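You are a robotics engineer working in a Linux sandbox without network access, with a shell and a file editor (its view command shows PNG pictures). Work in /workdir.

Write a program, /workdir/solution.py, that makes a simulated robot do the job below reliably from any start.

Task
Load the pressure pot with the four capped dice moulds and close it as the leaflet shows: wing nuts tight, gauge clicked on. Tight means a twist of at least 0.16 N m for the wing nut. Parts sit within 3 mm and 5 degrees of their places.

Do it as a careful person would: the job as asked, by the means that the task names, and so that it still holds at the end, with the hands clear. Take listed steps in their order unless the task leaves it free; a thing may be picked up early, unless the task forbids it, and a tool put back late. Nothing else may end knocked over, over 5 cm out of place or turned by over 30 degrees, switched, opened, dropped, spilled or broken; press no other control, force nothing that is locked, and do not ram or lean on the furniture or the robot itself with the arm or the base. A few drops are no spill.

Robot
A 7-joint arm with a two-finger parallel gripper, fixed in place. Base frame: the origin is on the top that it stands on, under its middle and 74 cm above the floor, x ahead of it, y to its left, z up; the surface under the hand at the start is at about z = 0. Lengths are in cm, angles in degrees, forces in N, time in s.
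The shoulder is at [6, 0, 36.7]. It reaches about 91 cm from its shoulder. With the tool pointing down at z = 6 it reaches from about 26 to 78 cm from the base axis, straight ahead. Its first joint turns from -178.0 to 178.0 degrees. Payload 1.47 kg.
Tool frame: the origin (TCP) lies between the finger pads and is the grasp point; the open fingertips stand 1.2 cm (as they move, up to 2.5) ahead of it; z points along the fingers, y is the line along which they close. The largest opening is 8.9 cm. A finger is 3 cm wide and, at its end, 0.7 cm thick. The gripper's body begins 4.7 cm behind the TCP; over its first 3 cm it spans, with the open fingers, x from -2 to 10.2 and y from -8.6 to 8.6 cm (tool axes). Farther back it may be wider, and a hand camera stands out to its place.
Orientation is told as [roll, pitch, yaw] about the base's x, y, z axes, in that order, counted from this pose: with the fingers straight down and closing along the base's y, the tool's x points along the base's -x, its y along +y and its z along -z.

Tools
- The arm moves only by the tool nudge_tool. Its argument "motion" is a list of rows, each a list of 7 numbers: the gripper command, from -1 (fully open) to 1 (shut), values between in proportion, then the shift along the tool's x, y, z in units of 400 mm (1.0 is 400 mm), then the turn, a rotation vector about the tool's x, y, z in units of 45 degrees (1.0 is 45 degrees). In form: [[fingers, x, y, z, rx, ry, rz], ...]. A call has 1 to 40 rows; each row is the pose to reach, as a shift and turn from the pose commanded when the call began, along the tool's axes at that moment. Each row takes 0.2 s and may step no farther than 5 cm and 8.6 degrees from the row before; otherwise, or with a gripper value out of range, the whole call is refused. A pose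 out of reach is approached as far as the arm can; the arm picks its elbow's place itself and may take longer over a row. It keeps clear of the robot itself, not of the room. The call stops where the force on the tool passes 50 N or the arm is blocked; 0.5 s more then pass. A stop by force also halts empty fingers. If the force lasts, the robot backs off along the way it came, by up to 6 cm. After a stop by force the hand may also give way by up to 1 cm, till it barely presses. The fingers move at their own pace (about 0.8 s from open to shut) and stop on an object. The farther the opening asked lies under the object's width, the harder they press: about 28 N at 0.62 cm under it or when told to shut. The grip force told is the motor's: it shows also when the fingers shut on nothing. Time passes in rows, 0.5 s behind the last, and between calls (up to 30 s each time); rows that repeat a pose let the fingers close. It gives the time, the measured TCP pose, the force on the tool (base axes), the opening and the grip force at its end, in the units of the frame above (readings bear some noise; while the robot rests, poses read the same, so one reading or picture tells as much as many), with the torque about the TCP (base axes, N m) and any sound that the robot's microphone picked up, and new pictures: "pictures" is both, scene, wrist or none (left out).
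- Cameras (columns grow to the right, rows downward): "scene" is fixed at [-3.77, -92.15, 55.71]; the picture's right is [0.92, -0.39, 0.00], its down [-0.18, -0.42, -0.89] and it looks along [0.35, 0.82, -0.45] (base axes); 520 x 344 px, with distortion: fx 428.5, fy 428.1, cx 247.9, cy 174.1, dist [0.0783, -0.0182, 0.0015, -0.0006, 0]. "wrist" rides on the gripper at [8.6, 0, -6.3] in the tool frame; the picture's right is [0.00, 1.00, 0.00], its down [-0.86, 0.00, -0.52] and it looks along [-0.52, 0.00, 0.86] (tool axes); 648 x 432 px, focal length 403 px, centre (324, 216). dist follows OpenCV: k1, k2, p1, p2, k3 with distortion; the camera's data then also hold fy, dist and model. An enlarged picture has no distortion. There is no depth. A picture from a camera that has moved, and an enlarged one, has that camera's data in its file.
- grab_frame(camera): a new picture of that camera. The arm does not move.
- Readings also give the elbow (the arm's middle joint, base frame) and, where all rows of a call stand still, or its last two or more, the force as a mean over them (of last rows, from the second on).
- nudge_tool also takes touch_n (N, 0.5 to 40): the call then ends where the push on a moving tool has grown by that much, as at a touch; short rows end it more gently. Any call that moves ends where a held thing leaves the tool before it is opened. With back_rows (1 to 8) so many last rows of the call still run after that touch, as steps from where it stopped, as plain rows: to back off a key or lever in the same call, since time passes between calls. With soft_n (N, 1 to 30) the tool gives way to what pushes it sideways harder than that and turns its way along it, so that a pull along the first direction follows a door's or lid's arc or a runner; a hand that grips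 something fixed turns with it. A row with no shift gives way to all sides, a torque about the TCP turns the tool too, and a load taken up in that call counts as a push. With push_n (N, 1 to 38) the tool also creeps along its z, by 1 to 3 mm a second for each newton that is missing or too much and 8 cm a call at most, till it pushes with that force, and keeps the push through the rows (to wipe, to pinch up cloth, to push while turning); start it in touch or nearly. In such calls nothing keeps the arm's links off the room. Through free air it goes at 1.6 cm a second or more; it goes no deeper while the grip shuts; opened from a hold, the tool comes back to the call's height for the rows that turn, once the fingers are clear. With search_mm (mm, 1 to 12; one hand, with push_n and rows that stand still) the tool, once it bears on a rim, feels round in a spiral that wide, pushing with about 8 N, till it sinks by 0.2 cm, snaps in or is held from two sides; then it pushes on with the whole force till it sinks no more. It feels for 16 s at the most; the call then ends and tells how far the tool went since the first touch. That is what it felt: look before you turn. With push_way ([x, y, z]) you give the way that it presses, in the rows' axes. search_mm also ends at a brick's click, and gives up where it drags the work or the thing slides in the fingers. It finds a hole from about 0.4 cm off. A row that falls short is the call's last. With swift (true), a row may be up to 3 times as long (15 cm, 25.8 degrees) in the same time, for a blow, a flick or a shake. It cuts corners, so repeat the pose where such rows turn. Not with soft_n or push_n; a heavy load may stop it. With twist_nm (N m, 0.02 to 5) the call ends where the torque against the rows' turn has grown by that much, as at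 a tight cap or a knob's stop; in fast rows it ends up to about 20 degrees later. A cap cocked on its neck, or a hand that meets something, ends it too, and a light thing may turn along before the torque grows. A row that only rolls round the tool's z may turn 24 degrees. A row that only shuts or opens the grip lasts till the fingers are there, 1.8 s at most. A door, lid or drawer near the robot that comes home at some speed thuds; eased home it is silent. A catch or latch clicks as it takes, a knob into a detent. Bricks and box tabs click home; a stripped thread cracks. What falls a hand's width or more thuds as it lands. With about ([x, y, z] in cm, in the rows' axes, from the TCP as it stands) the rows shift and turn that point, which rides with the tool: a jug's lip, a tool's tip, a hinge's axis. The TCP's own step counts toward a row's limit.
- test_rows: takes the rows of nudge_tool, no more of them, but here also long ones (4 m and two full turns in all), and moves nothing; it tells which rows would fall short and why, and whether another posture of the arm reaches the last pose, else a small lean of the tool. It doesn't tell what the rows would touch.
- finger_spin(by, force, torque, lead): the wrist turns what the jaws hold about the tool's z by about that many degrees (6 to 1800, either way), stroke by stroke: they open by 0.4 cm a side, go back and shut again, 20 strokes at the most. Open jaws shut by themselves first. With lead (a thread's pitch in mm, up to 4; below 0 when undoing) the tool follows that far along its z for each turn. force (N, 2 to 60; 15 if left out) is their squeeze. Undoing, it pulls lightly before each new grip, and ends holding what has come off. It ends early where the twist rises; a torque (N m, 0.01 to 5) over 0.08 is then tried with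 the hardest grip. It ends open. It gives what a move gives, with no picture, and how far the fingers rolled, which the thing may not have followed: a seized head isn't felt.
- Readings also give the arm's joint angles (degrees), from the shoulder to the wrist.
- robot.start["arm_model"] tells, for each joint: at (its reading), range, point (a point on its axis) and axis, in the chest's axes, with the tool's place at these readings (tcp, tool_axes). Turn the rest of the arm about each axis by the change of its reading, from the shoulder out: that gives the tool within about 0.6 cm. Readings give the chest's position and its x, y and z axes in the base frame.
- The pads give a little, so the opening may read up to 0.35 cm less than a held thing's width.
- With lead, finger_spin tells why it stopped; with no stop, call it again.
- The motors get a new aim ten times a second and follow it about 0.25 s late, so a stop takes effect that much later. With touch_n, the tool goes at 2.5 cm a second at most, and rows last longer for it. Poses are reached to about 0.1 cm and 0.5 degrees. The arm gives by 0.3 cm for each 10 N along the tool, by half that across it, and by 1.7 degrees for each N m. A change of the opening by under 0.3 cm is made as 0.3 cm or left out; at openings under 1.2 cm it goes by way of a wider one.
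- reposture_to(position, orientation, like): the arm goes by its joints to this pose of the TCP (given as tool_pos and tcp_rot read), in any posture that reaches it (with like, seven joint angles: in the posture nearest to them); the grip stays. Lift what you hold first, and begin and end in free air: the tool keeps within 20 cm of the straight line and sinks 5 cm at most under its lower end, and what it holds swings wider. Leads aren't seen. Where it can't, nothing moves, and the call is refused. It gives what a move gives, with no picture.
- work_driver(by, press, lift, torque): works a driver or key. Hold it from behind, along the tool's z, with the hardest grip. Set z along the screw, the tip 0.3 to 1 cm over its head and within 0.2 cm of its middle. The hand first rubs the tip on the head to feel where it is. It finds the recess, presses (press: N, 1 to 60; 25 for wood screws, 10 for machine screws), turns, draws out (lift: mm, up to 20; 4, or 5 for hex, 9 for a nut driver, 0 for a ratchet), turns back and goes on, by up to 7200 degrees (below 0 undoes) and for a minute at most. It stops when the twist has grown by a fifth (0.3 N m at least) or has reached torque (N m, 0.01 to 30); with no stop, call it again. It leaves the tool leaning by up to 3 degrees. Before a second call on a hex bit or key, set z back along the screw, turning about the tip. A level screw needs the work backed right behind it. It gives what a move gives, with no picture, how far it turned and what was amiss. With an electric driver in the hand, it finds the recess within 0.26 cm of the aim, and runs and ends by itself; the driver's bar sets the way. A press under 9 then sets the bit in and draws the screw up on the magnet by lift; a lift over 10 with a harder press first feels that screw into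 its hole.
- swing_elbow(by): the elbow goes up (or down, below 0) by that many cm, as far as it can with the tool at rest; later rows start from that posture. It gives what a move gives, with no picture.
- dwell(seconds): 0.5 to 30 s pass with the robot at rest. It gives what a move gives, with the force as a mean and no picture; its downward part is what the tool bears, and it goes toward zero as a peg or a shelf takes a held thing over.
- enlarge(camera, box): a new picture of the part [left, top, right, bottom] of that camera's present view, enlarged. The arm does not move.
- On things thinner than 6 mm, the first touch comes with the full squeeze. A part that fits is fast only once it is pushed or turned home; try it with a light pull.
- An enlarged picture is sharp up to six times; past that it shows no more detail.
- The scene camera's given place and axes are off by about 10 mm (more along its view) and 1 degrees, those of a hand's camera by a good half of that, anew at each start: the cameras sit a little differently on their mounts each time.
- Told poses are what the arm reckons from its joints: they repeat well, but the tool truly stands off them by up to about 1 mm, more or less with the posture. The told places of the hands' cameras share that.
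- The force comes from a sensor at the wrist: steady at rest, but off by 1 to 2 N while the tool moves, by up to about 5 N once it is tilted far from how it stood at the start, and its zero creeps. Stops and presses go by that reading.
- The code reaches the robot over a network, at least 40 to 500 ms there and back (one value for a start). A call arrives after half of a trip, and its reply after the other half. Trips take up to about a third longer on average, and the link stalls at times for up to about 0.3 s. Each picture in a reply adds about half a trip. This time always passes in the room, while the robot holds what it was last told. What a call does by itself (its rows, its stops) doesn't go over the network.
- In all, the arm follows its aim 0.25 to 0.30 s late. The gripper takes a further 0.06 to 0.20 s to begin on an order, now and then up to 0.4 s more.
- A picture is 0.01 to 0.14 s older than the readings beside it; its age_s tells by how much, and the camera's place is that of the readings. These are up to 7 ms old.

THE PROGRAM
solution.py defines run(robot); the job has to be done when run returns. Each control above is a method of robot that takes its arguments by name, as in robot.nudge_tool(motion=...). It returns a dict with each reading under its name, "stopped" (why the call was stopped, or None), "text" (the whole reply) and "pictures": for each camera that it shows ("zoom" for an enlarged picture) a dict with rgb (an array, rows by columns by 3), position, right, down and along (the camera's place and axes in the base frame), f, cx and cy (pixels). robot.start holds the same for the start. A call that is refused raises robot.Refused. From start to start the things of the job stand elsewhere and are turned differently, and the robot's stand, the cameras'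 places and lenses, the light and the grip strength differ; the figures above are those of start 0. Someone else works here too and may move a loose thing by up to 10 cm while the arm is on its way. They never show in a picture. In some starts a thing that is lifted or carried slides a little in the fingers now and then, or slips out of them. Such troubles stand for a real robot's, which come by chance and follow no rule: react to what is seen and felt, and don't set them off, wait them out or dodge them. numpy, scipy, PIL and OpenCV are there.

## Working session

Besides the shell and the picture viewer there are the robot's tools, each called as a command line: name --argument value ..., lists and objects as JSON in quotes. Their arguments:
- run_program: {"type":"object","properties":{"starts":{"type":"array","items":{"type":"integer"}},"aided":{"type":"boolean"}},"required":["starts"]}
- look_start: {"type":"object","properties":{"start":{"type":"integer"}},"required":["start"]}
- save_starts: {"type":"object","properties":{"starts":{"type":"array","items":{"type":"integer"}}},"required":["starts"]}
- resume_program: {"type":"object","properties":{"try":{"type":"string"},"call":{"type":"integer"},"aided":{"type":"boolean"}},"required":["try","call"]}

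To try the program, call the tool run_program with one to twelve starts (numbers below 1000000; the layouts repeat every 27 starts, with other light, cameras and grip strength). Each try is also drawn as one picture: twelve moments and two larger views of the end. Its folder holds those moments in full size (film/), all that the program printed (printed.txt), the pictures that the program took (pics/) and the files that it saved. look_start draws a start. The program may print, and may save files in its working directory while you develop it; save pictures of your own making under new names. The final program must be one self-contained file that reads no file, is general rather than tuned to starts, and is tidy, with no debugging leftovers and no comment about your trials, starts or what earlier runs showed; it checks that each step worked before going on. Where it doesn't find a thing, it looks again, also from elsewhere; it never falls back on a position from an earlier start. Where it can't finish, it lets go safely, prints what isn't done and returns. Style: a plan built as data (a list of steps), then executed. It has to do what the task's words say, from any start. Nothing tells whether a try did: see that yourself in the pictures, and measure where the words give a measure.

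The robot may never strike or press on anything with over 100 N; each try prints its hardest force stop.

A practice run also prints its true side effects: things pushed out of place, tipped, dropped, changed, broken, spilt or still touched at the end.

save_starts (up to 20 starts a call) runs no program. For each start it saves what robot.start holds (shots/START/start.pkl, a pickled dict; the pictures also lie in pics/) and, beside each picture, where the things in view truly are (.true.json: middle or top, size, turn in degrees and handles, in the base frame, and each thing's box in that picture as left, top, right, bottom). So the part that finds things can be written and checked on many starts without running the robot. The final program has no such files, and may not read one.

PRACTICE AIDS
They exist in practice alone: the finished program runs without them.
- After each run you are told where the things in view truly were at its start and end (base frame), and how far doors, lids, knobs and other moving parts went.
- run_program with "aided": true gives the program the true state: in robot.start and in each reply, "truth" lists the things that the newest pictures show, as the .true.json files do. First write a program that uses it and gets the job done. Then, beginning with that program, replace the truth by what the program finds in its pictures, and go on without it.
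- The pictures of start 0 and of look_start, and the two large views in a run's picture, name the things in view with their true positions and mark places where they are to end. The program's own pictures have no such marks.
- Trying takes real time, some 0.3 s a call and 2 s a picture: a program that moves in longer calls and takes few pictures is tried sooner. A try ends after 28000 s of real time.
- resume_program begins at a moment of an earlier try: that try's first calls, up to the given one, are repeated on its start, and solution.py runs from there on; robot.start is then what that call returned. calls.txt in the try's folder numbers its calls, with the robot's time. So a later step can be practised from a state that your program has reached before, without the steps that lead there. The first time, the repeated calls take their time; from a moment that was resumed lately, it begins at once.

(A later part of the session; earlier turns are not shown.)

```bash
cd /workdir && cat src/c_kin.py src/d_fit.py
```

```text
# ---------------------------------------------------------------- the arm's kinematics

SHOULDER = np.array([6.0, 0.0, 36.7])
UPPER_ARM = np.array([5.25, 0.0, 29.3])
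FOREARM = np.array([7.75, 0.0, -34.25])
WRIST = np.array([7.6, 0.0, -24.68])
LIMITS = np.array([(-175, 175), (-116, 118), (-175, 175), (-3, 181), (-175, 175), (-95, 178), (-175, 175)], float)
FLANGE = np.diag([1.0, -1.0, -1.0])


def turns(axis, angles):
    return Rotation.from_rotvec(np.outer(angles, axis), degrees=True).as_matrix()


def forward(joints):
    """The tool's poses for rows of joint angles, and balls (middles, radii) that cover the arm's links."""
    q = np.atleast_2d(joints).T
    upper = turns(Z, q[0]) @ turns(Y, q[1]) @ turns(Z, q[2])
    fore = upper @ turns(Y, q[3] - 180)
    hand = fore @ turns(Z, -q[4]) @ turns(Y, q[5])
    elbow = SHOULDER + upper @ UPPER_ARM
    wrist = elbow + fore @ FOREARM
    poses = np.tile(np.eye(4), (q.shape[1], 1, 1))
    poses[:, :3, :3] = hand @ turns(Z, -q[6]) @ FLANGE
    poses[:, :3, 3] = wrist + hand @ WRIST
    balls = [elbow] + [wrist + fore[:, :, 2] * up for up in (24, 16, 8, 0)]
    balls += [wrist + hand @ np.array([7.6, 0, z]) for z in (0, -7.5)]
    return poses, np.stack(balls, 1), np.array([7.0, 5.5, 6.0, 6.5, 6.0, 5.0, 4.5])


def postures(pose, step=3.0):
    """All the joint angles that give this pose of the tool, in steps of the last joint."""
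    last = np.arange(-174, 174.1, step)
    hand = pose[:3, :3] @ FLANGE @ turns(Z, last)
    line = pose[:3, 3] - hand @ WRIST - SHOULDER
    upper_length, fore_length = np.linalg.norm(UPPER_ARM), np.linalg.norm(FOREARM)
    cosine = ((line * line).sum(1) - upper_length ** 2 - fore_length ** 2) / (2 * upper_length * fore_length)
    near = np.abs(cosine) < 1
    if not near.any():
        return np.zeros((0, 7))
    last, hand, line = last[near], hand[near], unit(line[near])
    bend = np.degrees(np.arccos(cosine[near])) - bearing(FOREARM[::-2]) + bearing(UPPER_ARM[::-2])
    fold = turns(Y, bend)
    own = unit(UPPER_ARM + fold @ FOREARM)
    side, across = unit(np.cross(Z, line)), np.broadcast_to(Y, own.shape)
    flat = np.stack([line, side, np.cross(line, side)], -1) @ np.stack([own, across, np.cross(own, across)], 1)
    fore, hinge = (flat @ fold)[:, :, 2], hand[:, :, 1]
    c = (fore * line).sum(1) * (line * hinge).sum(1)
    a, b = (fore * hinge).sum(1) - c, (np.cross(line, fore) * hinge).sum(1)
    ratio = -c / np.maximum(np.hypot(a, b), 1e-9)
    found = []
    for branch in (1, -1):
        swivel = np.arctan2(b, a) + branch * np.arccos(ratio.clip(-1, 1))
        upper = Rotation.from_rotvec(line * swivel[:, None]).as_matrix() @ flat
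        rest = (upper @ fold).transpose(0, 2, 1) @ hand
        fifth = np.degrees(np.arctan2(rest[:, 0, 1], rest[:, 1, 1]))
        sixth = np.degrees(np.arctan2(-rest[:, 2, 0], rest[:, 2, 2]))
        for sign in (1, -1):
            first = np.degrees(np.arctan2(sign * upper[:, 1, 2], sign * upper[:, 0, 2]))
            second = sign * np.degrees(np.arccos(upper[:, 2, 2].clip(-1, 1)))
            third = np.degrees(np.arctan2(sign * upper[:, 2, 1], -sign * upper[:, 2, 0]))
            found.append(np.stack([first, second, third, bend + 180, fifth, sixth, last], 1)[np.abs(ratio) < 1])
    found = np.vstack(found)
    return found[((found > LIMITS[:, 0] + 1) & (found < LIMITS[:, 1] - 1)).all(1)]


# ---------------------------------------------------------------- fitting shapes to pictures

SLIDE = 36


class View:
    """A picture from the wrist camera. The mount is the camera's true pose within its told pose."""

    def __init__(self, picture, hand, mount):
        self.rgb = np.ascontiguousarray(picture["rgb"])
        self.told = np.eye(4)
        self.told[:3] = np.transpose([picture[key] for key in ("right", "down", "along", "position")])
        self.told[:3, :3] = Rotation.from_matrix(self.told[:3, :3]).as_matrix()
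        self.focal, self.centre = picture["f"], np.array([picture["cx"], picture["cy"]]) - 0.5
        self.size = np.array(self.rgb.shape[1::-1])
        self.hand, self.mount = hand, mount
        self._maps = {}

    @property
    def camera(self):
        return self.told @ self.mount

    @property
    def eye(self):
        return self.camera[:3, 3]

    def from_hand(self):
        """The same view, told in the tool frame."""
        view = copy.copy(self)
        view.told, view.hand = inverse(self.hand.pose) @ self.told, replace(self.hand, pose=np.eye(4))
        return view

    def project(self, points):
        local = apply(inverse(self.camera), points)
        return self.centre + self.focal * local[..., :2] / np.maximum(local[..., 2:], 1e-3)

    def ray(self, pixels):
        flat = (np.asarray(pixels, float) - self.centre) / self.focal
        return np.concatenate([flat, np.ones_like(flat[..., :1])], -1) @ self.camera[:3, :3].T

    def at_height(self, pixels, z):
        ray = self.ray(pixels)
        return self.eye + ray * (z - self.eye[2]) / np.minimum(ray[..., 2:], -1e-3)

    def scale(self, point):
        """Pixels per cm at a point."""
        return self.focal / max(apply(inverse(self.camera), point)[2], 1.0)

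    def within(self, pixels, margin=3):
        return ((pixels > margin) & (pixels < self.size - 1 - margin)).all(-1)

    @cached_property
    def slopes(self):
        """The colour gradients along the columns and rows, in sixteenths of the picture's grain."""
        smooth = cv2.GaussianBlur(np.sqrt(self.rgb.astype(np.float32) + 16), (0, 0), 1.0)
        slopes = [cv2.Sobel(smooth, cv2.CV_32F, *order) for order in ((1, 0), (0, 1))]
        grain = np.median(np.linalg.norm(slopes[0][::3, ::3], axis=2)) + 0.12
        return [np.rint(16 / grain * slope).astype(np.int16) for slope in slopes]

    def edge_maps(self, shrink):
        """For each of eight directions, how much (up to 255) each pixel of a shrunk picture looks like an edge across it."""
        if shrink not in self._maps:
            gx, gy = (cv2.GaussianBlur(slope.astype(np.float32), (0, 0), 0.7) / 13 for slope in self.slopes)
            xx, xy, yy = (np.einsum("ijk,ijk->ij", *pair) for pair in ((gx, gx), (gx, gy), (gy, gy)))
            strength, direction = np.hypot(xx - yy, 2 * xy), np.arctan2(2 * xy, xx - yy)
            reach, maps = np.ones((shrink | 1, shrink | 1), np.uint8), []
            for k in range(8):
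                match = 255 * strength / (strength + 16) * np.maximum(np.cos(direction - k * np.pi / 4), 0) ** 2
                maps.append(cv2.GaussianBlur(cv2.dilate(match.astype(np.uint8), reach), (0, 0), 0.4 * shrink)[::shrink, ::shrink])
            self._maps[shrink] = np.pad(maps, ((0, 0), (SLIDE, SLIDE + 1), (SLIDE, SLIDE + 1)))
        return self._maps[shrink]

    def edges(self, thing, blockers):
        """The thing's edge points that show: their places, their pixels, and the normals and tints there."""
        points, ways, tints = thing.shape.edges(apply(inverse(thing.pose), self.eye))
        points, ways = apply(thing.pose, points), ways @ thing.pose[:3, :3].T
        pixels = self.project(points)
        keep = self.within(pixels)
        for other in blockers:
            if other is not thing and keep.any() and self._in_line(other, thing):
                keep[keep] = ~other.hides(points[keep], self.eye)
        along = unit(self.project(points + 0.01 * ways) - pixels)
        return points[keep], pixels[keep], along[keep, ::-1] * (1, -1), tints[keep]

    def _in_line(self, other, thing):
        line = thing.middle - self.eye
        nearest = self.eye + line * np.clip((other.middle - self.eye) @ line / (line @ line), 0, 1)
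        return np.linalg.norm(other.middle - nearest) < other.shape.radius + thing.shape.radius

    def seek(self, pixels, normals, tints, reach):
        """How far along each normal the best edge lies, and how clear it is."""
        offsets = np.linspace(-reach, reach, 2 * int(np.ceil(min(reach, 9) * 2)) + 1)
        tangents = normals[:, ::-1] * (-1, 1)
        across, along = 0, 0
        for aside in (-1.5, 0, 1.5):
            grid = ((pixels + aside * tangents)[:, None] + offsets[:, None] * normals[:, None]).astype(np.float32)
            gx, gy = (cv2.remap(slope, grid, None, cv2.INTER_LINEAR) / 16 for slope in self.slopes)
            across = across + (gx * normals[:, :1, None] + gy * normals[:, 1:, None]) / 3
            along = along + (gx * tangents[:, :1, None] + gy * tangents[:, 1:, None]) / 3
        strength = np.linalg.norm(across, axis=2)
        pure = np.maximum(strength - 1.2 * np.linalg.norm(along, axis=2), 0)
        clear = pure ** 2 / (pure ** 2 + 6) * ((across * tints[:, None]).sum(2) >= 0)
        peak = np.zeros(strength.shape, bool)
        peak[:, 1:-1] = (strength[:, 1:-1] >= strength[:, :-2]) & (strength[:, 1:-1] > strength[:, 2:])
        merit = peak * clear * strength ** 0.25 * np.exp(-(offsets / reach) ** 2)
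        rows, best = np.arange(len(pixels)), merit.argmax(1).clip(1, len(offsets) - 2)
        before, top, after = (strength[rows, best + k] for k in (-1, 0, 1))
        part = (0.5 * (after - before) / np.maximum(2 * top - before - after, 1e-6)).clip(-0.5, 0.5)
        return offsets[best] + part * (offsets[1] - offsets[0]), (clear * peak)[rows, best]

    def sweep(self, pixels, normals, scale, span):
        """Slides an outline over the picture, up to span cm: how well it fits at best, and by what shift."""
        shrink = max(1, int(round(0.09 * scale)))
        pad = min(int(np.ceil(span * scale / shrink)), SLIDE)
        windows = sliding_window_view(self.edge_maps(shrink), (2 * pad + 1,) * 2, (1, 2))
        cells = np.round(pixels / shrink).astype(int) + SLIDE - pad
        bins = np.round(np.arctan2(normals[:, 1], normals[:, 0]) * 8 / np.pi).astype(int) % 8
        fits = windows[bins, cells[:, 1], cells[:, 0]].sum(0, np.int32) / (255 * len(pixels))
        row, column = np.unravel_index(fits.argmax(), fits.shape)
        return float(fits[row, column]), shrink * (np.array([column, row]) - pad)


FREE = (3, 3, 3, 40, 40, 40)
UPRIGHT = (3, 3, 0.1, 0.01, 0.01, 40)
STANDING = (3, 3, 0.005, 0.01, 0.01, 40)
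FINE = (0.25, 0.18, 0.12, 0.08, 0.06, 0.06)


def refine(thing, views, blockers=(), leeway=FREE, reaches=FINE, mount=False):
    """Pulls the thing's pose (and the camera's mount, if asked) onto the edges in the views.

    The leeway says how far it may shift along and turn about the base's axes. Each reach is one round; in the
    long ones the outline slides as a whole. Sets the thing's score: the share of its edges that were found.
    """
    stiffness = 1 / np.r_[leeway[:3], np.radians(leeway[3:]), np.array([0.6] * 3 + [0.012] * 3) * (mount or 1e-6)] ** 2
    moved, thing.score = np.zeros(12), 0.0
    for reach in reaches:
        rows, misses, weights, found, total = [], [], [], 0.0, 0
        for view in views:
            points, pixels, normals, tints = view.edges(thing, [*blockers, view.hand])
            if len(points) < 10:
                continue
            scale = view.scale(thing.middle)
            if reach > 0.45:
                fit, slide = view.sweep(pixels, normals, scale, reach)
                offsets, clear = normals @ slide, np.full(len(points), fit)
                found += clear.sum()
            else:
                offsets, clear = view.seek(pixels, normals, tints, max(reach * scale, 2.5))
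                found += (clear * np.exp(-(offsets / max(1.5, 0.05 * scale)) ** 2)).sum()
            local = apply(inverse(view.camera), points)
            pull = np.c_[normals, -(normals * local[:, :2]).sum(1) / local[:, 2]] * view.focal / local[:, 2:] / scale
            push = pull @ view.camera[:3, :3].T
            rows.append(np.c_[push, np.cross(points - thing.middle, push), -pull, -np.cross(local, pull)])
            misses.append(offsets / scale)
            weights.append(clear / (0.03 + 0.5 / scale) ** 2 / max(1, len(points) / 60))
            total += len(points)
        if not rows:
            break
        rows, misses, weights = np.vstack(rows), np.concatenate(misses), np.concatenate(weights)
        if reach > 0.45:
            rows[:, 3:6], weights = 0, weights / 100
        step = np.zeros(12)
        for _ in range(4):
            trust = weights / (1 + ((misses - rows @ step) / (0.4 * reach)) ** 2)
            step = np.linalg.solve(rows.T @ (rows * trust[:, None]) + np.diag(stiffness),
                                   rows.T @ (trust * misses) - stiffness * moved)
        moved += step
        middle = thing.middle
        thing.pose = shift(*middle + step[:3]) @ turn(step[3:6], np.degrees(1)) @ shift(*-middle) @ thing.pose
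        if mount:
            views[0].mount[:] = views[0].mount @ placed(turn(step[9:], np.degrees(1)), step[6:9])
        thing.score = found / total
    return thing


def locate(shape, views, middle, attitudes, blockers=(), span=1.0, leeway=FREE, tries=3):
    """The best fit of a shape whose middle is near a point and whose attitude is near one of those given."""
    things = [Thing(shape, placed(attitude, middle - attitude[:3, :3] @ shape.middle)) for attitude in attitudes]
    for thing in things:
        refine(thing, views, blockers if len(things) < 40 else [], leeway, [span])
    things.sort(key=lambda thing: -thing.score)
    return max((refine(thing, views, blockers, leeway) for thing in things[:tries]), key=lambda thing: thing.score)


@lru_cache
def attitudes(shape, tilts):
    """Attitudes with these tilts, close enough together for a fit to find any between them."""
    step = {NUT: 20, POT: 6, COVER: 10, CARRIER: 15, GAUGE: 360}.get(shape, 30)
    spins = range(0, int(shape.period), step) if shape.period else [0]
    return [turn(Z, heading) @ turn(Y, tilt) @ turn(Z, spin) for tilt in tilts for spin in spins
            for heading in np.linspace(0, 360, max(1, int(360 / min(step, 30) * np.sin(np.radians(tilt)))), endpoint=False)]
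```

```bash
cd /workdir && cat src/e_arm.py src/f_grasp.py
```

```text
# ---------------------------------------------------------------- moving the arm

CAMERA = np.array([8.61, 0.0, -6.3])
HAND_BULK = np.array([(9.3, 0, -7.8, 1), (0, 0, -10, 1), (0, 2.5, -6, 1), (0, -2.5, -6, 1)])
LOOSE_TOP = 5.5
COLUMN = Thing(Shape("arm's column", [Tube(6.0, 10, 44, at=(6, 0))]), np.eye(4))


def strain(joints):
    """A cost for postures near the joints' ends, with the elbow low or far back, or with the wrist or shoulder in line."""
    room = np.minimum(joints - LIMITS[:, 0], LIMITS[:, 1] - joints) * (1, 1, 1, 3, 1, 1, 0.7)
    cost = (12 / (room + 2)).sum(1) + np.maximum(55 - forward(joints)[1][:, 0, 2], 0) / 25
    for bend, twist in ((5, 4), (1, 2)):
        cost += 0.6 * np.exp(-(joints[:, bend] / 12) ** 2) * np.sin(np.radians(joints[:, twist])) ** 4
    return cost + (np.abs(joints[:, 2]) > 115) + np.maximum(-25 - joints[:, 1], 0) / 25


def link_clearance(joints, things):
    """For each row of joint angles, the least distance from the arm's links to the things and to its shoulder."""
    poses, balls, radii = forward(joints)
    hand = np.concatenate([balls[:, 5:], (HAND_BULK @ poses.transpose(0, 2, 1))[..., :3]], 1)
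    housing = SHOULDER + 6 * turns(Z, joints[:, 0])[:, None, :, 1]
    own = [(COLUMN.gap(balls[:, 4:]) - radii[4:]).min(1) + 1, np.linalg.norm(hand - housing, axis=2).min(1) - 13]
    return np.min([(thing.gap(balls) - radii).min(1) for thing in things] + own, axis=0)


def chains(poses, things):
    """Ways to pass through poses that lie close together without changing posture: costs and joint angles."""
    costs = ways = None
    for pose in poses:
        joints = postures(pose)
        if len(joints):
            joints = joints[link_clearance(joints, things) > 0.3]
        if not len(joints):
            return np.zeros(0), np.zeros((0, len(poses), 7))
        if ways is None:
            costs, ways = strain(joints), joints[:, None]
        else:
            jump = np.abs(joints[:, None] - ways[:, -1]).max(2)
            through = costs + (jump / 30) ** 2
            best = through.argmin(1)
            costs = strain(joints) + through.min(1)
            ways = np.concatenate([ways[best], joints[:, None]], 1)
    order = costs.argsort()
    order = order[np.abs(np.diff(ways[order], axis=1)).max(axis=(1, 2), initial=0) < 50]
    return costs[order] / len(poses), ways[order]


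class Arm:
    """The robot's controls, in terms of poses."""

    def __init__(self, robot):
        self.robot = robot
        self.mount = np.eye(4)
        self.held = self.width = None
        self.asked = FULL_OPEN
        self.random = np.random.default_rng(0)
        self.rest()
        self.free = self.pose[:3, 3]
        self.offsets = deque(maxlen=20)
        self.frame = self.view()
        self.camera = inverse(self.pose) @ self.frame.told

    def _read(self, reply):
        self.reply = reply
        attitude = Rotation.from_euler("xyz", reply["tcp_rot"], degrees=True).as_matrix()
        self.pose = shift(*reply["tool_pos"])
        self.pose[:3, :3] = attitude @ DOWN[:3, :3]
        self.joints = np.array(reply["joint angles"], float)
        self.opening = reply["gripper_width"]
        self.force = np.array(reply.get("mean force") or reply["contact_force"], float)
        if self.held and (self.opening < self.width - 0.3 or "left the tool" in (reply["stopped"] or "")):
            load, self.held = self.load, None
            raise Slip(load)
        return reply

    @property
    def load(self):
        """The held thing in the base frame."""
        return Thing(self.held.shape, self.pose @ self.held.pose)

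    def rest(self, seconds=0.5):
        return self._read(self.robot.dwell(seconds=seconds))

    def rows(self, goal, step=4.0, swing=8.0):
        change = inverse(self.pose) @ goal
        offset, angles = change[:3, 3], turn_vector(change)
        count = int(np.clip(np.ceil(max(np.linalg.norm(offset) / step, np.linalg.norm(angles) / swing)), 1, 36))
        return [self.row(offset * k / count, angles * k / count) for k in range(1, count + 1)]

    def row(self, offset=(0, 0, 0), angles=(0, 0, 0)):
        fingers = np.clip(1 - 2 * self.asked / FULL_OPEN, -1, 1)
        return [float(value) for value in (fingers, *np.divide(offset, 40), *np.divide(angles, 45))]

    def run(self, rows, **options):
        return self._read(self.robot.nudge_tool(motion=rows, pictures="none", **options))

    def move(self, goal, step=4.0, **options):
        rows = self.rows(goal, step)
        return self.run(rows, **options)

    def settle(self, goal, tries=3):
        """Moves to a pose close by and takes up what the arm falls short."""
        for _ in range(tries):
            change = inverse(self.pose) @ goal
            if np.linalg.norm(change[:3, 3]) < 0.065 and np.linalg.norm(turn_vector(change)) < 0.3:
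                break
            self.move(goal, 1.5)

    def lean(self, depth=0.0):
        """Goes down a little and gives the force at rest there."""
        self.run([self.row(-depth * self.pose[2, :3])] * 4)
        return self.force

    def withdraw(self):
        """Goes straight back to where the tool last was in free air."""
        if np.linalg.norm(self.free - self.pose[:3, 3]) > 0.5:
            self.move(placed(self.pose, self.free), 2.0, touch_n=15)

    def roll(self, angle, step, sink=0.0, **options):
        """Turns the tool about its own axis; gives the angle that it went."""
        before, shares = self.pose, np.linspace(0, 1, int(np.ceil(angle / step)) + 1)[1:]
        self.run([self.row(share * sink * Z, share * angle * Z) for share in shares], **options)
        return wrap(bearing((inverse(before) @ self.pose)[:3, 0]) - 90) + 90

    def twist(self):
        """The torque that resists a turn about the tool's axis."""
        return -float(self.pose[:3, 2] @ self.reply["torque"])

    def can_move(self, *goals):
        return not self.robot.test_rows(motion=[self.rows(goal, 400, 720)[0] for goal in goals]).get("would fall short")

    def fingers(self, opening):
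        self.asked = float(np.clip(opening, 0, FULL_OPEN))
        return self.run([self.row()] * 3)

    def _view(self, picture):
        """A view whose place agrees with the readings of the tool, which differ a little from the camera's."""
        view = View(picture, hand_at(self.pose, self.opening), self.mount)
        self.offsets.append(view.told[:3, 3] - apply(self.pose, CAMERA))
        view.told[:3, 3] -= np.mean(self.offsets, axis=0)
        return view

    def view(self):
        return self._view(self.robot.grab_frame(camera="wrist")["pictures"]["wrist"])

    def close_up(self, points, margin=0.8):
        """A view enlarged round some points."""
        view = self.frame
        view.told = self.pose @ self.camera
        pixels = view.project(points)
        low, high = pixels.min(0), pixels.max(0)
        size = (high - low + 2 * margin * view.scale(np.mean(points, 0))) / view.size
        size = np.clip(size.max(), 1 / 5, 1) * view.size
        if size[0] > 0.85 * view.size[0]:
            return self.view()
        corner = ((low + high - size) / 2).clip(0, view.size - size)
        reply = self.robot.enlarge(camera="wrist", box=[int(value) for value in (*corner, *corner + size)])
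        return self._view(reply["pictures"]["zoom"])

    def body(self):
        """Points on the hand and on what it holds, in the tool frame."""
        points = hand_at(self.pose, max(self.opening, self.asked)).shape.skin[::3]
        return np.vstack([points, apply(self.held.pose, self.held.shape.skin)]) if self.held else points

    def _way_cost(self, stations, things, margin):
        """The cost of a way through joint space; endless if it comes too near anything."""
        legs = [np.linspace(a, b, 2 + int(np.abs(b - a).max() / 4)) for a, b in zip(stations, stations[1:])]
        joints = np.vstack(legs)
        poses, body = forward(joints)[0], self.body()
        ends = [stations[0], stations[-1]]
        if link_clearance(joints, things).min() < min(1.0, link_clearance(np.array(ends), things).min()) - 0.3:
            return np.inf

        def room(pose):
            points = apply(pose, body)
            return clearance(points, things + [COLUMN]), points[:, 2].min() - LOOSE_TOP

        at_ends = np.array([room(pose) for pose in poses[[0, -1]]])
        for index in self.random.permutation(len(poses)):
            travel = np.linalg.norm(poses[[0, -1], :3, 3] - poses[index, :3, 3], axis=1)
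            if (room(poses[index]) < (at_ends + 0.2 * travel[:, None] - 0.3).min(0).clip(None, margin)).any():
                return np.inf
        cost = sum(np.abs(b - a).max() for a, b in zip(stations, stations[1:])) / 100
        cost += np.linalg.norm(np.diff(poses[:, :3, 3], axis=0), axis=1).sum() / 100
        if self.held:
            cost += max(tilt_of(pose @ self.held.pose) for pose in poses) / 20 + poses[:, 2, 3].max() / 15
        return cost

    def plan_way(self, goal, things, margin=2.5):
        """Stations in joint space that lead to the goal clear of the things, or None."""
        ends = forward([self.joints, goal])[0]
        best, way = self._way_cost([self.joints, goal], things, margin), [goal]
        if best < np.inf and (not self.held or np.abs(goal - self.joints).max() < 30):
            return way
        options = []
        for height in (17, 22, 28, 36):
            stations = []
            for share in np.linspace(0, 1, 5):
                joints = self.joints + share * (goal - self.joints)
                pose = forward(joints)[0][0]
                if self.held:
                    lean = righting((pose @ self.held.pose)[:3, 2])
                    pose = placed(lean @ pose, pose[:3, 3])
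                pose[2, 3] = max(height, ends[0, 2, 3] + share * (ends[1, 2, 3] - ends[0, 2, 3]))
                near = postures(pose)
                if len(near):
                    stations.append(near[np.argmin(np.linalg.norm(near - joints, axis=1) + 10 * strain(near))])
            options += [stations[1:-1], stations] + ([[stations[0], stations[-1]]] if stations else [])
        for attempt in range(160):
            if attempt >= len(options) + 20 and best < np.inf:
                break
            if attempt < len(options):
                stations = options[attempt]
            else:
                shares = np.sort(self.random.uniform(0.1, 0.9, 1 + attempt % 2))
                stations = self.joints + np.outer(shares, goal - self.joints)
                stations += self.random.normal(0, 12 + attempt / 6, stations.shape) + (0, -8, 0, -8, 0, 0, 0)
                stations = list(stations.clip(LIMITS[:, 0] + 4, LIMITS[:, 1] - 4))
            cost = self._way_cost([self.joints, *stations, goal], things, margin) + 0.05 * len(stations)
            if cost < best:
                best, way = cost, [*stations, goal]
        return way if best < np.inf else None

    def _stride(self, start, end):
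        """Goes straight through joint space, in halves if that is too far for one call; says whether it got there."""
        span = np.abs(end - start).max()
        if span < (35 if self.held else 70):
            pose = forward(end)[0][0]
            angles = Rotation.from_matrix(pose[:3, :3] @ DOWN[:3, :3].T).as_euler("xyz", degrees=True)
            try:
                reply = self.robot.reposture_to(position=pose[:3, 3].tolist(), orientation=angles.tolist(), like=end.tolist())
                return not self._read(reply)["stopped"]
            except self.robot.Refused:
                log("   from", self.joints.round(), self.pose[:3, 3], "to", end.round(), pose[:3, 3])  # DEV
                if span < 8:
                    return False
        return self._stride(start, (start + end) / 2) and self._stride((start + end) / 2, end)

    def travel(self, goal, things):
        """Goes to these joint angles through free air; says whether it got there."""
        way = self.plan_way(goal, things)
        try:
            arrived = way is not None and all(self._stride(*leg) for leg in zip([self.joints, *way], way))
        finally:
            self.free = self.pose[:3, 3]
        log("  travel", arrived, way and len(way), self.joints.round().astype(int).tolist(), self.pose[:3, 3].round().astype(int).tolist()) if self.held or not arrived else 0  # DEV
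        self.rest()
        return arrived

    def go(self, poses, things, then=None):
        """Travels to the first pose, in a posture from which it can go on straight through the others."""
        costs, ways = chains(poses, things)
        costs = costs + np.abs(ways[:, 0] - self.joints).max(1, initial=0) / 150
        if then is not None and len(then):
            costs = costs + np.abs(ways[:, :1] - then).max(2).min(1) / 100
        for _ in range(4):
            if not np.isfinite(costs).any():
                break
            joints = ways[costs.argmin(), 0]
            if self.travel(joints, things) and (len(poses) == 1 or self.can_move(*poses[1:])):
                return True
            costs[np.abs(ways[:, 0] - joints).max(1) < 20] = np.inf
        return False

    def aim(self, point, distance, heading, lean):
        """The tool's pose in which the camera looks at a point, along a heading and leaning from straight down."""
        camera = self.camera @ self.mount
        attitude = turn(Z, heading) @ turn(Y, angle_between(camera[:3, 2], Z) - lean) @ DOWN
        return placed(attitude, point - attitude[:3, :3] @ (camera[:3, 3] + distance * camera[:3, 2]))



# ---------------------------------------------------------------- choosing grasps

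@dataclass(frozen=True)
class Grip:
    """A way to take a thing: across a width, on an upright band (on its axis or aside), from some of its sides."""
    width: float
    low: float
    high: float
    sides: tuple = tuple(range(0, 360, 15))
    aside: float = 0.0


HUB = Grip(2 * HUB_RADIUS, 0.05, HUB_TOP - 0.05, (0, 180))
GRIPS = {
    CARRIER: [Grip(1.8, 4.85, 6.3)],
    MOULD: [Grip(4.0, 0.1, 2.95)],
    CAP: [Grip(4.0, CAP_PLUG, 1.65)],
    COVER: [Grip(2 * BLOCK_HALF, 0.8, BLOCK_TOP - 0.05, (0, 180))],
    NUT: [HUB, Grip(4.0, 1.3, 2.15, (90, 270)), *(Grip(0.38, 1.0, 2.1, (0, 180), aside) for aside in (-1.5, 1.5))],
    GAUGE: [Grip(4.4, 1.95, 3.65)],
}
RELEASE, WING_ROOM = 0.9, 3.4


@dataclass(eq=False)
class Hold:
    """The tool's pose on a thing that is turned so that the jaws close along its y axis."""
    grip: Grip
    pose: np.ndarray
    cost: float = 0.0


@dataclass(eq=False)
class Place:
    """A pose for a held thing, turned as in a Hold by its side (None if any side will do).

    The hand comes down to it from the height of its rise, and must be able to turn it by its twist.
    """
    pose: np.ndarray
    rise: float
    side: float = None
    twist: float = 0.0
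    cost: float = 0.0

    def suits(self, side, period):
        return self.side is None or abs(wrap(side - self.side, period)) < 8

    def poses(self, hold):
        """The tool's poses above the place, at it, and turned on by its twist."""
        turned = [self.pose @ turn(Z, -angle) @ hold.pose for angle in np.arange(0, self.twist + 1, 29.8)]
        return [shift(z=self.rise) @ turned[0], shift(z=self.rise / 2) @ turned[0], *turned]


@lru_cache
def holds(shape, grip):
    """All the poses in which the pads cover enough of the grip's band; those that cover more cost less."""
    length, tip = grip.high - grip.low, tip_reach(grip.width)
    band = np.outer(np.linspace(grip.low, grip.high, 40), Z) + grip.aside * X
    wider = apply(turn(Z, -grip.sides[0]), shape.skin)
    wider = wider[np.abs(wider[:, 1]) > grip.width / 2 + 0.05] if grip.aside else wider[:0]
    heights = np.arange(max(grip.low + 0.05, grip.high - 2.1), grip.high, max(0.15, length / 12))
    found = []
    for lean in sorted({*range(-180, 180, 10), -15, -5, 5, 15}):
        spots = [(0, 0)] + [(0, 1.0), (-1.1, 0.2), (1.1, 0.2)] * (abs(lean) > 20)
        for height, (aside, depth) in itertools.product(heights[::1 + (abs(lean) > 20 and length > 1)], spots):
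            pose = shift(grip.aside, 0, height) @ turn(Y, lean) @ DOWN @ shift(aside, 0, depth - tip)
            x, _, z = apply(inverse(pose), band).T
            covered = length * np.mean((np.abs(x) < 1.4) & (z < tip) & (z > tip - 3.5))
            x, _, beyond = apply(inverse(pose), wider).T
            if covered > 0.55 and (z > tip - 3).all() and ((np.abs(x) > 1.7) | (beyond > tip + 0.2)).all():
                cost = 2.5 * (1 / min(covered, 2) - 1 / min(length, 2)) + abs(wrap(lean, 180)) / 60 + 0.2 * abs(aside)
                found.append(Hold(grip, pose, cost))
    return found


def crowding(pose, opening, things):
    """A cost for the hand's nearness to things; endless if it would touch one."""
    shape = hand_at(pose, opening).shape
    near = gaps(apply(pose, shape.skin), things, 0.035 * (tip_reach(opening) - shape.skin[:, 2]), 1.3)
    return np.inf if near.min() < 0.08 else float(np.maximum(0.2 / near - 0.25, 0).sum())


def reach_cost(poses, things):
    return max(chains(poses, things)[0].min(initial=np.inf) - 1.3, 0) / 2


def cheapest(options):
    """A choice of about the least total cost. Each gives its costs one by one, so that poor ones are dropped early."""
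    heap = [(0.0, index, *option) for index, option in enumerate(options)]
    while heap:
        total, index, choice, costs = heapq.heappop(heap)
        cost = next(costs, None)
        if cost is None:
            return choice
        if cost < np.inf:
            heapq.heappush(heap, (total + cost - 0.15, index, choice, costs))
    return None


@dataclass(eq=False)
class Grasp:
    """A hold from a side of a thing, with the jaws' opening on the way in and the way back out."""
    hold: Hold
    side: float
    opening: float = 0.0
    way: np.ndarray = None

    def poses(self, thing):
        """The tool's poses above the thing and on it."""
        at = thing.pose @ turn(Z, self.side) @ self.hold.pose
        return [shift(*self.way) @ at, shift(*self.way / 2) @ at, at]


class GraspPlanner:
    """Weighs the ways to take one thing and to put it somewhere, among the others."""

    def __init__(self, thing, others, rise):
        self.thing, self.others, self.rise = thing, others, rise
        self.solid = others + [COLUMN]
        for name in ("_shut_cost", "_way_in", "_pick_reach", "_put_room", "_put_reach"):
            setattr(self, name, lru_cache(None)(getattr(self, name)))

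    def _tool(self, hold, side):
        return self.thing.pose @ turn(Z, side) @ hold.pose

    def _shut_cost(self, hold, side):
        at = self._tool(hold, side)
        return crowding(at, hold.grip.width, self.solid) + angle_between(-at[:3, 2], Z) / 90 + 2 * abs(at[2, 1])

    def _way_in(self, hold, side):
        at, options = self._tool(hold, side), []
        for way, spare in itertools.product((Z, unit(0.15 * Z - at[:3, 2])), (2.0, 0.9)):
            grasp = Grasp(hold, side, hold.grip.width + spare, way * self.rise)
            cost = max(crowding(pose, grasp.opening, self.solid + [self.thing]) for pose in grasp.poses(self.thing))
            if clearance(self.thing.skin + grasp.way, self.others) > 0.3:
                options.append((cost / 2, grasp))
            if cost < 0.1 + self._shut_cost(hold, side):
                break
        return min(options, key=lambda option: option[0], default=(np.inf, None))

    def _pick_reach(self, hold, side):
        return reach_cost(self._way_in(hold, side)[1].poses(self.thing)[::2], self.others)

    def _put_room(self, hold, place):
        poses = place.poses(hold)[2:]
        cost = 0.0
        for pose, spare in itertools.product(poses, (WING_ROOM if place.twist else RELEASE, 0)):
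            cost = max(cost, crowding(pose, hold.grip.width + spare, self.solid))
            if cost == np.inf:
                return cost
        eye = apply(shift(z=1.5) @ poses[0], CAMERA)
        seat = apply(place.pose, self.thing.shape.skin * (1, 1, 0) + (0, 0, 1))
        return cost + 2 * np.any([other.hides(seat, eye) for other in self.others if other.shape is POT], 0).mean()

    def _put_reach(self, hold, place):
        return reach_cost(place.poses(hold), self.others)

    def _costs(self, hold, side, place):
        yield hold.cost + place.cost
        yield self._put_room(hold, place)
        yield self._shut_cost(hold, side)
        yield self._way_in(hold, side)[0]
        yield self._put_reach(hold, place)
        yield self._pick_reach(hold, side)

    def grasp(self, places, grips, lean=180, shunned=()):
        """The best grasp from which the thing can go to one of the places, and that place; or None."""
        options = []
        for hold in (hold for grip in grips for hold in holds(self.thing.shape, grip) if angle_between(-hold.pose[:3, 2], Z) < lean):
            reachable = [place for place in places if (place.pose @ hold.pose)[2, 2] < -0.3]
            for side in hold.grip.sides:
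                at = self._tool(hold, side)
                if at[2, 2] < -0.3 and all(np.abs(at - pose)[:3, :3].max() > 0.25 or apart(at, pose) > 1 for pose in shunned):
                    options += [((hold, side, place), self._costs(hold, side, place))
                                for place in reachable if place.suits(side, self.thing.shape.period or 15)]
        choice = cheapest(options)
        return choice and (self._way_in(*choice[:2])[1], choice[2])

    def place(self, hold, places):
        """The best of the places for a thing that is already held, or None."""
        def costs(place):
            yield place.cost + self._put_room(hold, place)
            yield self._put_reach(hold, place)
        return cheapest([(place, costs(place)) for place in places])
```

```bash
cd /workdir && cat src/g_find.py src/h_bench.py
```

```text
# ---------------------------------------------------------------- finding things in views from above

PITCH = 0.2
GRID = np.stack(np.meshgrid(np.arange(-40, 84, PITCH), np.arange(-88, 88, PITCH)), -1)
COARSE = GRID[2::4, 2::4]
HUES = {"grey": (0.02, -0.05), "board": (-0.3, 0.18), MOULD: (0.36, 0.1), CAP: (0.25, 0.45),
        "cloth": (-0.85, 0.0), "wood": (0.3, -0.35), "red": (0.95, 0.0)}
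RIMS = {POT: (7.85, POT_GASKET), COVER: (10.3, COVER_TOP), CARRIER: (7.15, CARRIER_FLOOR), GAUGE: (2.0, 3.8)}
BOARD_TOP = 1.0


def blurred(chart, cm):
    return cv2.GaussianBlur(chart.astype(np.float32), (0, 0), cm / PITCH)


def gap_chart(thing, z):
    return cv2.resize(np.float32(thing.gap(np.dstack([COARSE, np.full(COARSE.shape[:2], z)]))), GRID.shape[1::-1])


def log_colours(view, blur):
    return np.log(cv2.GaussianBlur(view.rgb.astype(np.float32), (0, 0), blur) + 8)


def flatten(view, image, z, blockers):
    """An image in the view's pixels laid on the grid at a height, and where the view sees the grid."""
    lens = np.array([(view.focal, 0, view.centre[0]), (0, view.focal, view.centre[1]), (0, 0, 1)])
    mapping = lens @ (inverse(view.camera) @ shift(*GRID[0, 0], z))[:3, [0, 1, 3]] * (PITCH, PITCH, 1)
    chart = cv2.warpPerspective(image, mapping, GRID.shape[1::-1], flags=cv2.INTER_LINEAR | cv2.WARP_INVERSE_MAP,
                                borderMode=cv2.BORDER_REPLICATE)
    points = np.dstack([COARSE, np.full(COARSE.shape[:2], z)])
    seen = view.within(view.project(points))
    for thing in [view.hand, *blockers]:
        if seen.any():
            seen[seen] = ~thing.hides(points[seen], view.eye)
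    seen = cv2.erode(seen.astype(np.uint8), np.ones((3, 3), np.uint8))
    return chart, cv2.resize(seen, GRID.shape[1::-1], interpolation=cv2.INTER_NEAREST) > 0


def hue_chart(views, hue, z, blockers):
    """For each cell of the grid, the share of the views that show this hue there; steep ones count most."""
    hits, looks = 0, 1e-3
    for view in views:
        red, green, blue = cv2.split(log_colours(view, 2.0))
        misses = {name: cv2.magnitude(red - green - value[0], blue - green - value[1]) for name, value in HUES.items()}
        shown, seen = flatten(view, np.float32(misses[hue] <= np.min([*misses.values()], 0)), z, blockers)
        weight = 1 / (1 + (np.linalg.norm(COARSE - view.eye[:2], axis=2) / (0.5 * view.eye[2])) ** 4)
        weight = seen * cv2.resize(np.float32(weight), GRID.shape[1::-1])
        hits, looks = hits + weight * shown, looks + weight
    return hits / looks


def edge_chart(view, z, blockers):
    """The view's edges on the grid as complex numbers: their clearness and twice their direction."""
    colours, seen = flatten(view, log_colours(view, 0.7), z, blockers)
    slopes = cv2.Sobel(colours, cv2.CV_32F, 1, 0)[seen] + 1j * cv2.Sobel(colours, cv2.CV_32F, 0, 1)[seen]
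    squares, edges = np.einsum("ij,ij->i", slopes, slopes), np.zeros(seen.shape, np.complex64)
    edges[seen] = squares / (np.abs(squares) + 0.4 + 12 * np.median(np.r_[np.abs(squares), 0]))
    return edges, seen


def peaks(chart, least, spacing, count):
    """So many highest points of a chart, some way apart, and a few runners-up: their places and heights."""
    chart, found = chart.copy(), []
    while len(found) < count + 2 and chart.max() > (least if len(found) < count else 0.85 * found[count - 1][1]):
        place = GRID[np.unravel_index(chart.argmax(), chart.shape)]
        found.append((place, float(chart.max())))
        chart[np.hypot(GRID[..., 0] - place[0], GRID[..., 1] - place[1]) < spacing] = 0
    return found


def patches(chart, least_area):
    """The outlines of the large patches of a chart, the largest first."""
    outlines = cv2.findContours((blurred(chart, 0.4) > 0.5).astype(np.uint8), cv2.RETR_EXTERNAL, cv2.CHAIN_APPROX_NONE)[0]
    outlines = sorted((line for line in outlines if cv2.contourArea(line) * PITCH ** 2 > least_area), key=cv2.contourArea)
    return [GRID[line[:, 0, 1], line[:, 0, 0]].astype(np.float32) for line in outlines[::-1]]


def find_board(views):
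    """The board, with its x axis across it and away from the robot, or None."""
    pieces = patches(hue_chart(views, "board", BOARD_TOP, [STAND]), 120)
    if not pieces:
        return None
    middle, sizes, angle = cv2.minAreaRect(np.vstack(pieces))
    pose = shift(*middle) @ turn(Z, angle + 90 * (sizes[0] > sizes[1]))
    pose = pose @ turn(Z, 180 * (pose[:2, 0] @ middle < 0))
    half_depth, half_length = sorted(np.divide(sizes, 2) + 0.1)
    return Thing(Shape("board", [box((-half_depth, half_depth), (-half_length, half_length), (0, BOARD_TOP))]), pose)


def find_room(views, board):
    """What stands round the board: the leaflet that leans behind it, the wall beyond and any heap of cloth."""
    back = board.pose @ shift(board.shape.skin[:, 0].max())
    leaflet = Hull([(x, y, z) for y in (-25.5, 25.5) for x, z in ((1.2, 0), (11.5, 28), (25, 28), (25, 0))])
    room = [Thing(Shape("leaflet", [leaflet]), back), Thing(Shape("wall", [box((21, 60), (-150, 150), (0, 150))]), back)]
    for line in patches(hue_chart(views, "cloth", 2.0, [STAND, *room]), 30):
        corners = cv2.approxPolyDP(cv2.convexHull(line), 0.5, True)[:, 0]
        middle = corners.mean(0)
        heap = Hull([(*(corner - middle) * share, z) for corner in corners for share, z in ((1, 0), (1, 4), (0.65, 14))])
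        room.append(Thing(Shape("cloth", [heap]), shift(*middle), doubt=0.5))
    return room


def find_round(shape, views, blockers, area, level=BOARD_TOP):
    """The best fit of a thing that stands upright on a level and shows a round rim, or None."""
    radius, height = RIMS[shape]
    steps = np.arange(-int(radius / PITCH) - 4, int(radius / PITCH) + 5) * PITCH
    offsets = steps + 1j * steps[:, None]
    band = np.exp(-((np.abs(offsets) - radius) / 0.35) ** 2)
    kernel = band * np.exp(2j * np.angle(offsets)) / band.sum()
    charts = (edge_chart(view, level + height, blockers)[0] for view in views)
    votes = [sum(cv2.filter2D(part(chart), -1, part(kernel)) for part in (np.real, np.imag)) for chart in charts]
    best = None
    for place, _ in peaks(np.max(votes, 0) * area, 0.06, 3, 2):
        cell = np.round((place - GRID[0, 0]) / PITCH).astype(int)
        view = views[np.argmax([vote[cell[1], cell[0]] for vote in votes])]
        thing = locate(shape, [view], np.r_[place, level + shape.height / 2], attitudes(shape, (0,)),
                       blockers, 0.8, STANDING)
        best = thing if not best or thing.score > best.score else best
    return best and replace(best, doubt=0.3)


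def read_dial(gauge, views):
    """The gauge's pose, turned about its axis till its resting needle lies along the darkest line of the dial."""
    lines = [[(along, aside, GAUGE.height) for along in np.linspace(-0.3, 1.7, 21)] for aside in np.linspace(-0.12, 0.12, 7)]
    points = apply(gauge.pose, np.einsum("aij,bkj->abki", turns(Z, NEEDLE + np.arange(360)), lines).reshape(360, -1, 3))
    shades = [cv2.remap(view.rgb, view.project(points).astype(np.float32), None, cv2.INTER_LINEAR) for view in views]
    return gauge.pose @ turn(Z, sum(shade.reshape(360, len(lines), -1).mean(2).min(1) for shade in shades).argmin())


def sighting(shape, place, score):
    return Thing(shape, shift(*place, BOARD_TOP), 0.6, score)


def find_coloured(shape, views, blockers, area, count):
    """The likeliest places of moulds or caps, by their colour."""
    chart = blurred(hue_chart(views, shape, shape.height + 0.5, blockers), 1.3) * area
    return [sighting(shape, *peak) for peak in peaks(chart, 0.2, 3.6, count)]


def find_small(views, blockers, area, count):
    """The likeliest places of other small things: where edges of all directions lie together."""
    total, looks = 0, 0
    for view in views:
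        edges, seen = edge_chart(view, BOARD_TOP + 0.5, blockers)
        total = total + seen * (blurred(np.abs(edges), 0.9) - np.hypot(blurred(edges.real, 0.9), blurred(edges.imag, 0.9)))
        looks = looks + seen
    return [sighting(NUT, *peak) for peak in peaks(total / np.maximum(looks, 1) * area, 0.06, 3.2, count)]


# ---------------------------------------------------------------- knowing where things are

GOOD_FIT = 0.42
HEADROOM = Thing(Shape("headroom", [box((-150, 150), (-150, 150), (0, 27))]), np.eye(4))
NUDGED = (0.3, 0.3, 0.005, 0.01, 0.01, 1.5)
SHIFTED = (0.3, 0.3, 0.002, 0.01, 0.01, 0.02)


def aligned(pose, like, period):
    """The pose turned about its axis by whole periods, to lie most like another."""
    angle = bearing(pose[:3, :3].T @ like[:3, 0])
    return pose @ turn(Z, angle - (wrap(angle, period) if period else 0))


def grounded(thing):
    """The thing's pose, stood square on the board or the table if it nearly stands so."""
    for level in (BOARD_TOP, 0.0):
        if abs(thing.pose[2, 3] - level) < 0.3 and tilt_of(thing.pose) < 3:
            return placed(upright(thing.pose), (*thing.middle[:2], level))
    return thing.pose


class Bench:
    """What is known of the things on the table, and the looking that keeps it true."""

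    def __init__(self, arm, needed):
        self.arm = arm
        self.needed = needed
        self.board = None
        self.room = [TABLE, STAND]
        self.seated = {}
        self.loose = []
        self.false = []
        self.surveys = 0

    @property
    def pot(self):
        return self.seated["pot"]

    @property
    def anchor(self):
        """The part of the pot that shows best where it stands."""
        return self.seated.get("cover", self.pot)

    def things(self, *but):
        return [thing for thing in self.room + [*self.seated.values()] + self.loose if thing not in but]

    def carry_along(self, thing, pose):
        """Moves all seated parts with one of them."""
        change = pose @ inverse(thing.pose)
        for part in self.seated.values():
            part.pose = change @ part.pose

    def look(self, points, distance, earlier=(), leans=(8, 25, 40, 55), margin=1.5, through=()):
        """A view of some points from a free spot, well aside of the earlier views; None if there is no such spot."""
        arm, things, middle = self.arm, self.things(), (points.min(0) + points.max(0)) / 2
        blockers = [thing for thing in things + [COLUMN] if thing not in through and thing is not TABLE]

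        def costs(pose, lean):
            eye = (pose @ arm.camera)[:3, 3]
            spread = min([40] + [angle_between(eye - middle, view.eye - middle) for view in earlier])
            yield (40 - spread) / 10 + lean / 80
            yield 6 * np.any([thing.hides(points, eye) for thing in blockers], axis=0).mean()
            yield 0 if clearance(apply(pose, arm.body()), things + [COLUMN]) > 2.5 else np.inf
            strains, ways = chains([pose], things)
            yield (strains / 3 + np.abs(ways[:, 0] - arm.joints).max(1, initial=0) / 120).min(initial=np.inf)

        aims = {(heading, lean): arm.aim(middle, distance, heading, lean) for heading in range(0, 360, 30) for lean in leans}
        for _ in range(4):
            key = cheapest([(key, costs(pose, key[1])) for key, pose in aims.items()])
            if key is None:
                break
            if arm.go([aims.pop(key)], things):
                return arm.close_up(points, margin)
        return None

    def looks(self, thing, count, distance=None, views=(), **options):
        """So many views of a thing from different sides."""
        views, points = list(views), thing.skin[thing.shape.skin[:, 2] > 0.4 * thing.shape.height]
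        distance = distance or 18 + thing.shape.radius
        through = [other for other in self.things() if other is thing or other.doubt and apart(other.pose, thing.pose) < 3]
        for _ in range(count):
            views += filter(None, [self.look(points, distance, views, through=through, **options)])
        return views

    def _sweep(self):
        """Views from high up, all round the robot."""
        views = []
        for azimuth in np.arange(-120, 81, 40) + (0, 20, 10, -10)[self.surveys % 4]:
            pose = self.arm.aim(apply(shift(SHOULDER[0]) @ turn(Z, azimuth), 37 * X), 58, azimuth + 180, 8)
            if self.arm.go([pose], self.things() + [HEADROOM] * (not self.board)):
                views.append(self.arm.view())
        return views

    def _chart_room(self, views):
        self.board = find_board(views) or self.board
        if not self.board:
            raise Trouble("the board is not in sight")
        self.room = [TABLE, STAND, self.board, *find_room(views, self.board)]
        return gap_chart(self.board, 0.5) < 20

    def _find_pot(self, views, area):
        """Finds the pot, and from close views of it how the camera truly sits on the hand."""
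        shape, level = (self.anchor.shape, self.anchor.pose[2, 3]) if self.seated else (POT, BOARD_TOP)
        found = find_round(shape, views, self.room, area, level)
        if not found:
            raise Trouble("the pot is not in sight")
        if not self.seated:
            self.seated["pot"] = Thing(POT, aligned(found.pose, self.board.pose @ turn(Z, -90), POT.period))
        else:
            self.carry_along(self.anchor, aligned(found.pose, self.anchor.pose, 90))
        anchor = replace(self.anchor)
        close = self.looks(self.anchor, 4, 27, leans=(15, 35, 50), margin=50)
        blockers = self.things(self.anchor)
        refine(anchor, views + close, blockers, STANDING, (2, 0.6, 0.3, 0.3, *FINE), mount=self.surveys == 1)
        if self.surveys == 1:
            for x, y in STUDS[::2]:
                rim = apply(anchor.pose, [(0.8 * x, 0.8 * y, STUD_TOP), (x, y, POT_GASKET)])
                close += filter(None, [self.look(rim, 17, close[4:], (25, 40), 50, [self.pot])])
            refine(anchor, views + close, blockers, NUDGED, mount=True)
        log("pot", anchor.pose[:3, 3], bearing(anchor.pose[:3, 0]), anchor.score, "mount", self.arm.mount[:3, 3], turn_vector(self.arm.mount))  # DEV
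        if anchor.score < GOOD_FIT:
            if len(self.seated) == 1:
                self.seated.clear()
            raise Trouble("the pot is not clearly seen")
        self.carry_along(self.anchor, anchor.pose)
        return close

    def pot_stands(self, view, *blockers):
        """Whether a view shows the pot where it is known to be."""
        seen = refine(replace(self.anchor), [view], self.things(self.anchor, TABLE) + list(blockers), SHIFTED)
        log("anchor", seen.pose[:3, 3] - self.anchor.pose[:3, 3], seen.score, *truth(seen))  # DEV
        return seen.score > 0.3 and apart(seen.pose, self.anchor.pose) < 0.45

    def survey(self):
        """Looks the whole table over and notes anew where all things are."""
        self.surveys += 1
        views = self._sweep()
        self.room = [replace(thing, doubt=thing.doubt + 1) for thing in self.room] if self.board else self.room
        views += self._find_pot(views, self._chart_room(views))
        for end in (-1, 1):
            spot = apply(self.board.pose, [(-4, end * 44, BOARD_TOP)])
            views += filter(None, [self.look(spot, 48, leans=(8, 25), margin=100)])
        area = self._chart_room(views)
        self.loose = []
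        missing = {shape: count - sum(part.shape is shape for part in self.seated.values())
                   for shape, count in self.needed.items()}
        for shape in (COVER, CARRIER, MOULD, CAP, GAUGE, NUT):
            blockers = self.things(TABLE, self.board)
            free = area.copy()
            for thing in blockers:
                free &= gap_chart(thing, 2.0) > 0.8
            for place in (place for other, place in self.false if other is shape):
                free &= np.linalg.norm(GRID - place, axis=2) > 1.5
            if missing[shape] and shape in RIMS:
                self.loose += filter(lambda thing: thing and thing.score > GOOD_FIT, [find_round(shape, views, blockers, free)])
            elif missing[shape] and shape in HUES:
                self.loose += find_coloured(shape, views, blockers, free, missing[shape])
            elif missing[shape]:
                self.loose += find_small(views, blockers, free, missing[shape])
        log("survey", [(t.shape.name[:3], *t.pose[:2, 3].round(0).astype(int).tolist(), round(float(t.score), 2)) for t in self.loose])  # DEV

    def fit(self, thing, views, span):
        """The thing's pose as the views show it: standing on the board or the table, or any other way."""
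        shape, blockers = thing.shape, self.things(thing, TABLE)
        blockers = [other for other in blockers if not other.doubt or apart(other.pose, thing.pose) > 3]
        fits = [locate(shape, views, thing.middle, [thing.pose, *attitudes(shape, (0,))], blockers, span)]
        stood = [locate(shape, views, (*fits[0].middle[:2], level + shape.height / 2), attitudes(shape, (0,)), blockers,
                        span / 2, STANDING) for level in (BOARD_TOP, 0.0) if abs(fits[0].pose[2, 3] - level) < 0.7]
        if max(fit.score for fit in fits + stood) < 0.66 and shape not in (COVER, CARRIER):
            fits.append(locate(shape, views, thing.middle, attitudes(shape, (25, 50, 90, 120, 180)), blockers, span, tries=12))
        log("  fits", [round(float(f.score), 2) for f in fits], [round(float(f.score), 2) for f in stood], [round(tilt_of(f.pose)) for f in fits])  # DEV
        return max(fits + stood, key=lambda fit: fit.score + 0.08 * (fit in stood))

    def inspect(self, thing):
        """Looks closely at a loose thing and notes its pose; gives the views, or None if it is not there."""
        views = self.looks(thing, 2, margin=2.0)
        fit = self.fit(thing, views, 2.0) if views else thing
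        log("inspect", thing.shape.name, len(views), fit.middle, "tilt", tilt_of(fit.pose), "score", fit.score, *truth(fit))  # DEV
        if not views or fit.score < GOOD_FIT:
            self.loose.remove(thing)
            self.false.append((thing.shape, thing.middle[:2]))
            return None
        thing.pose, thing.doubt, thing.score = grounded(fit), 0.0, fit.score
        if thing.shape is GAUGE:
            thing.pose = read_dial(thing, views)
        self.loose = [other for other in self.loose if other is thing or apart(other.pose, thing.pose) > 2.5]
        return views

    def find(self, shape):
        """A loose thing of this shape, seen closely, and the views of it. The table is searched anew if need be."""
        self.arm.fingers(FULL_OPEN)
        for searches in range(3):
            if searches:
                self.survey()
            for thing in [thing for thing in self.loose if thing.shape is shape]:
                views = thing in self.loose and self.inspect(thing)
                if views:
                    return thing, views
        self.false = []
        raise Trouble(f"no {shape.name} is in sight")

    def note_fall(self, thing):
        """Notes that a thing has fallen, onto whatever lies under it."""
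        below = thing.middle - np.outer(np.arange(0, thing.middle[2] + 0.2, 0.1), Z)
        gaps = np.min([other.gap(below) for other in self.things()], 0)
        self.loose.insert(0, Thing(thing.shape, placed(upright(thing.pose), below[np.argmax(gaps < 0.05)]), 1.0))

    def free_spot(self, thing):
        """A place on the board with room all round it and in easy reach."""
        shape, near = thing.shape, thing.middle
        half = self.board.shape.skin.max(0) - min(shape.radius + 1.5, 7)
        spots = apply(self.board.pose, [(x, y, BOARD_TOP) for x in np.arange(-half[0], half[0], 1.5)
                                        for y in np.arange(-half[1], half[1], 1.5)])
        room = np.min([other.gap(spots + height * Z) for other in self.things(TABLE, self.board, thing) for height in (1, 7)], 0)
        reach = np.linalg.norm(spots[:, :2] - SHOULDER[:2], axis=1)
        cost = (np.maximum(shape.radius + 8 - room, 0) + np.maximum(np.abs(reach - 42) - 9, 0) / 2
                + np.linalg.norm(spots - near, axis=1) / 30)
        return shift(*spots[cost.argmin()])
```

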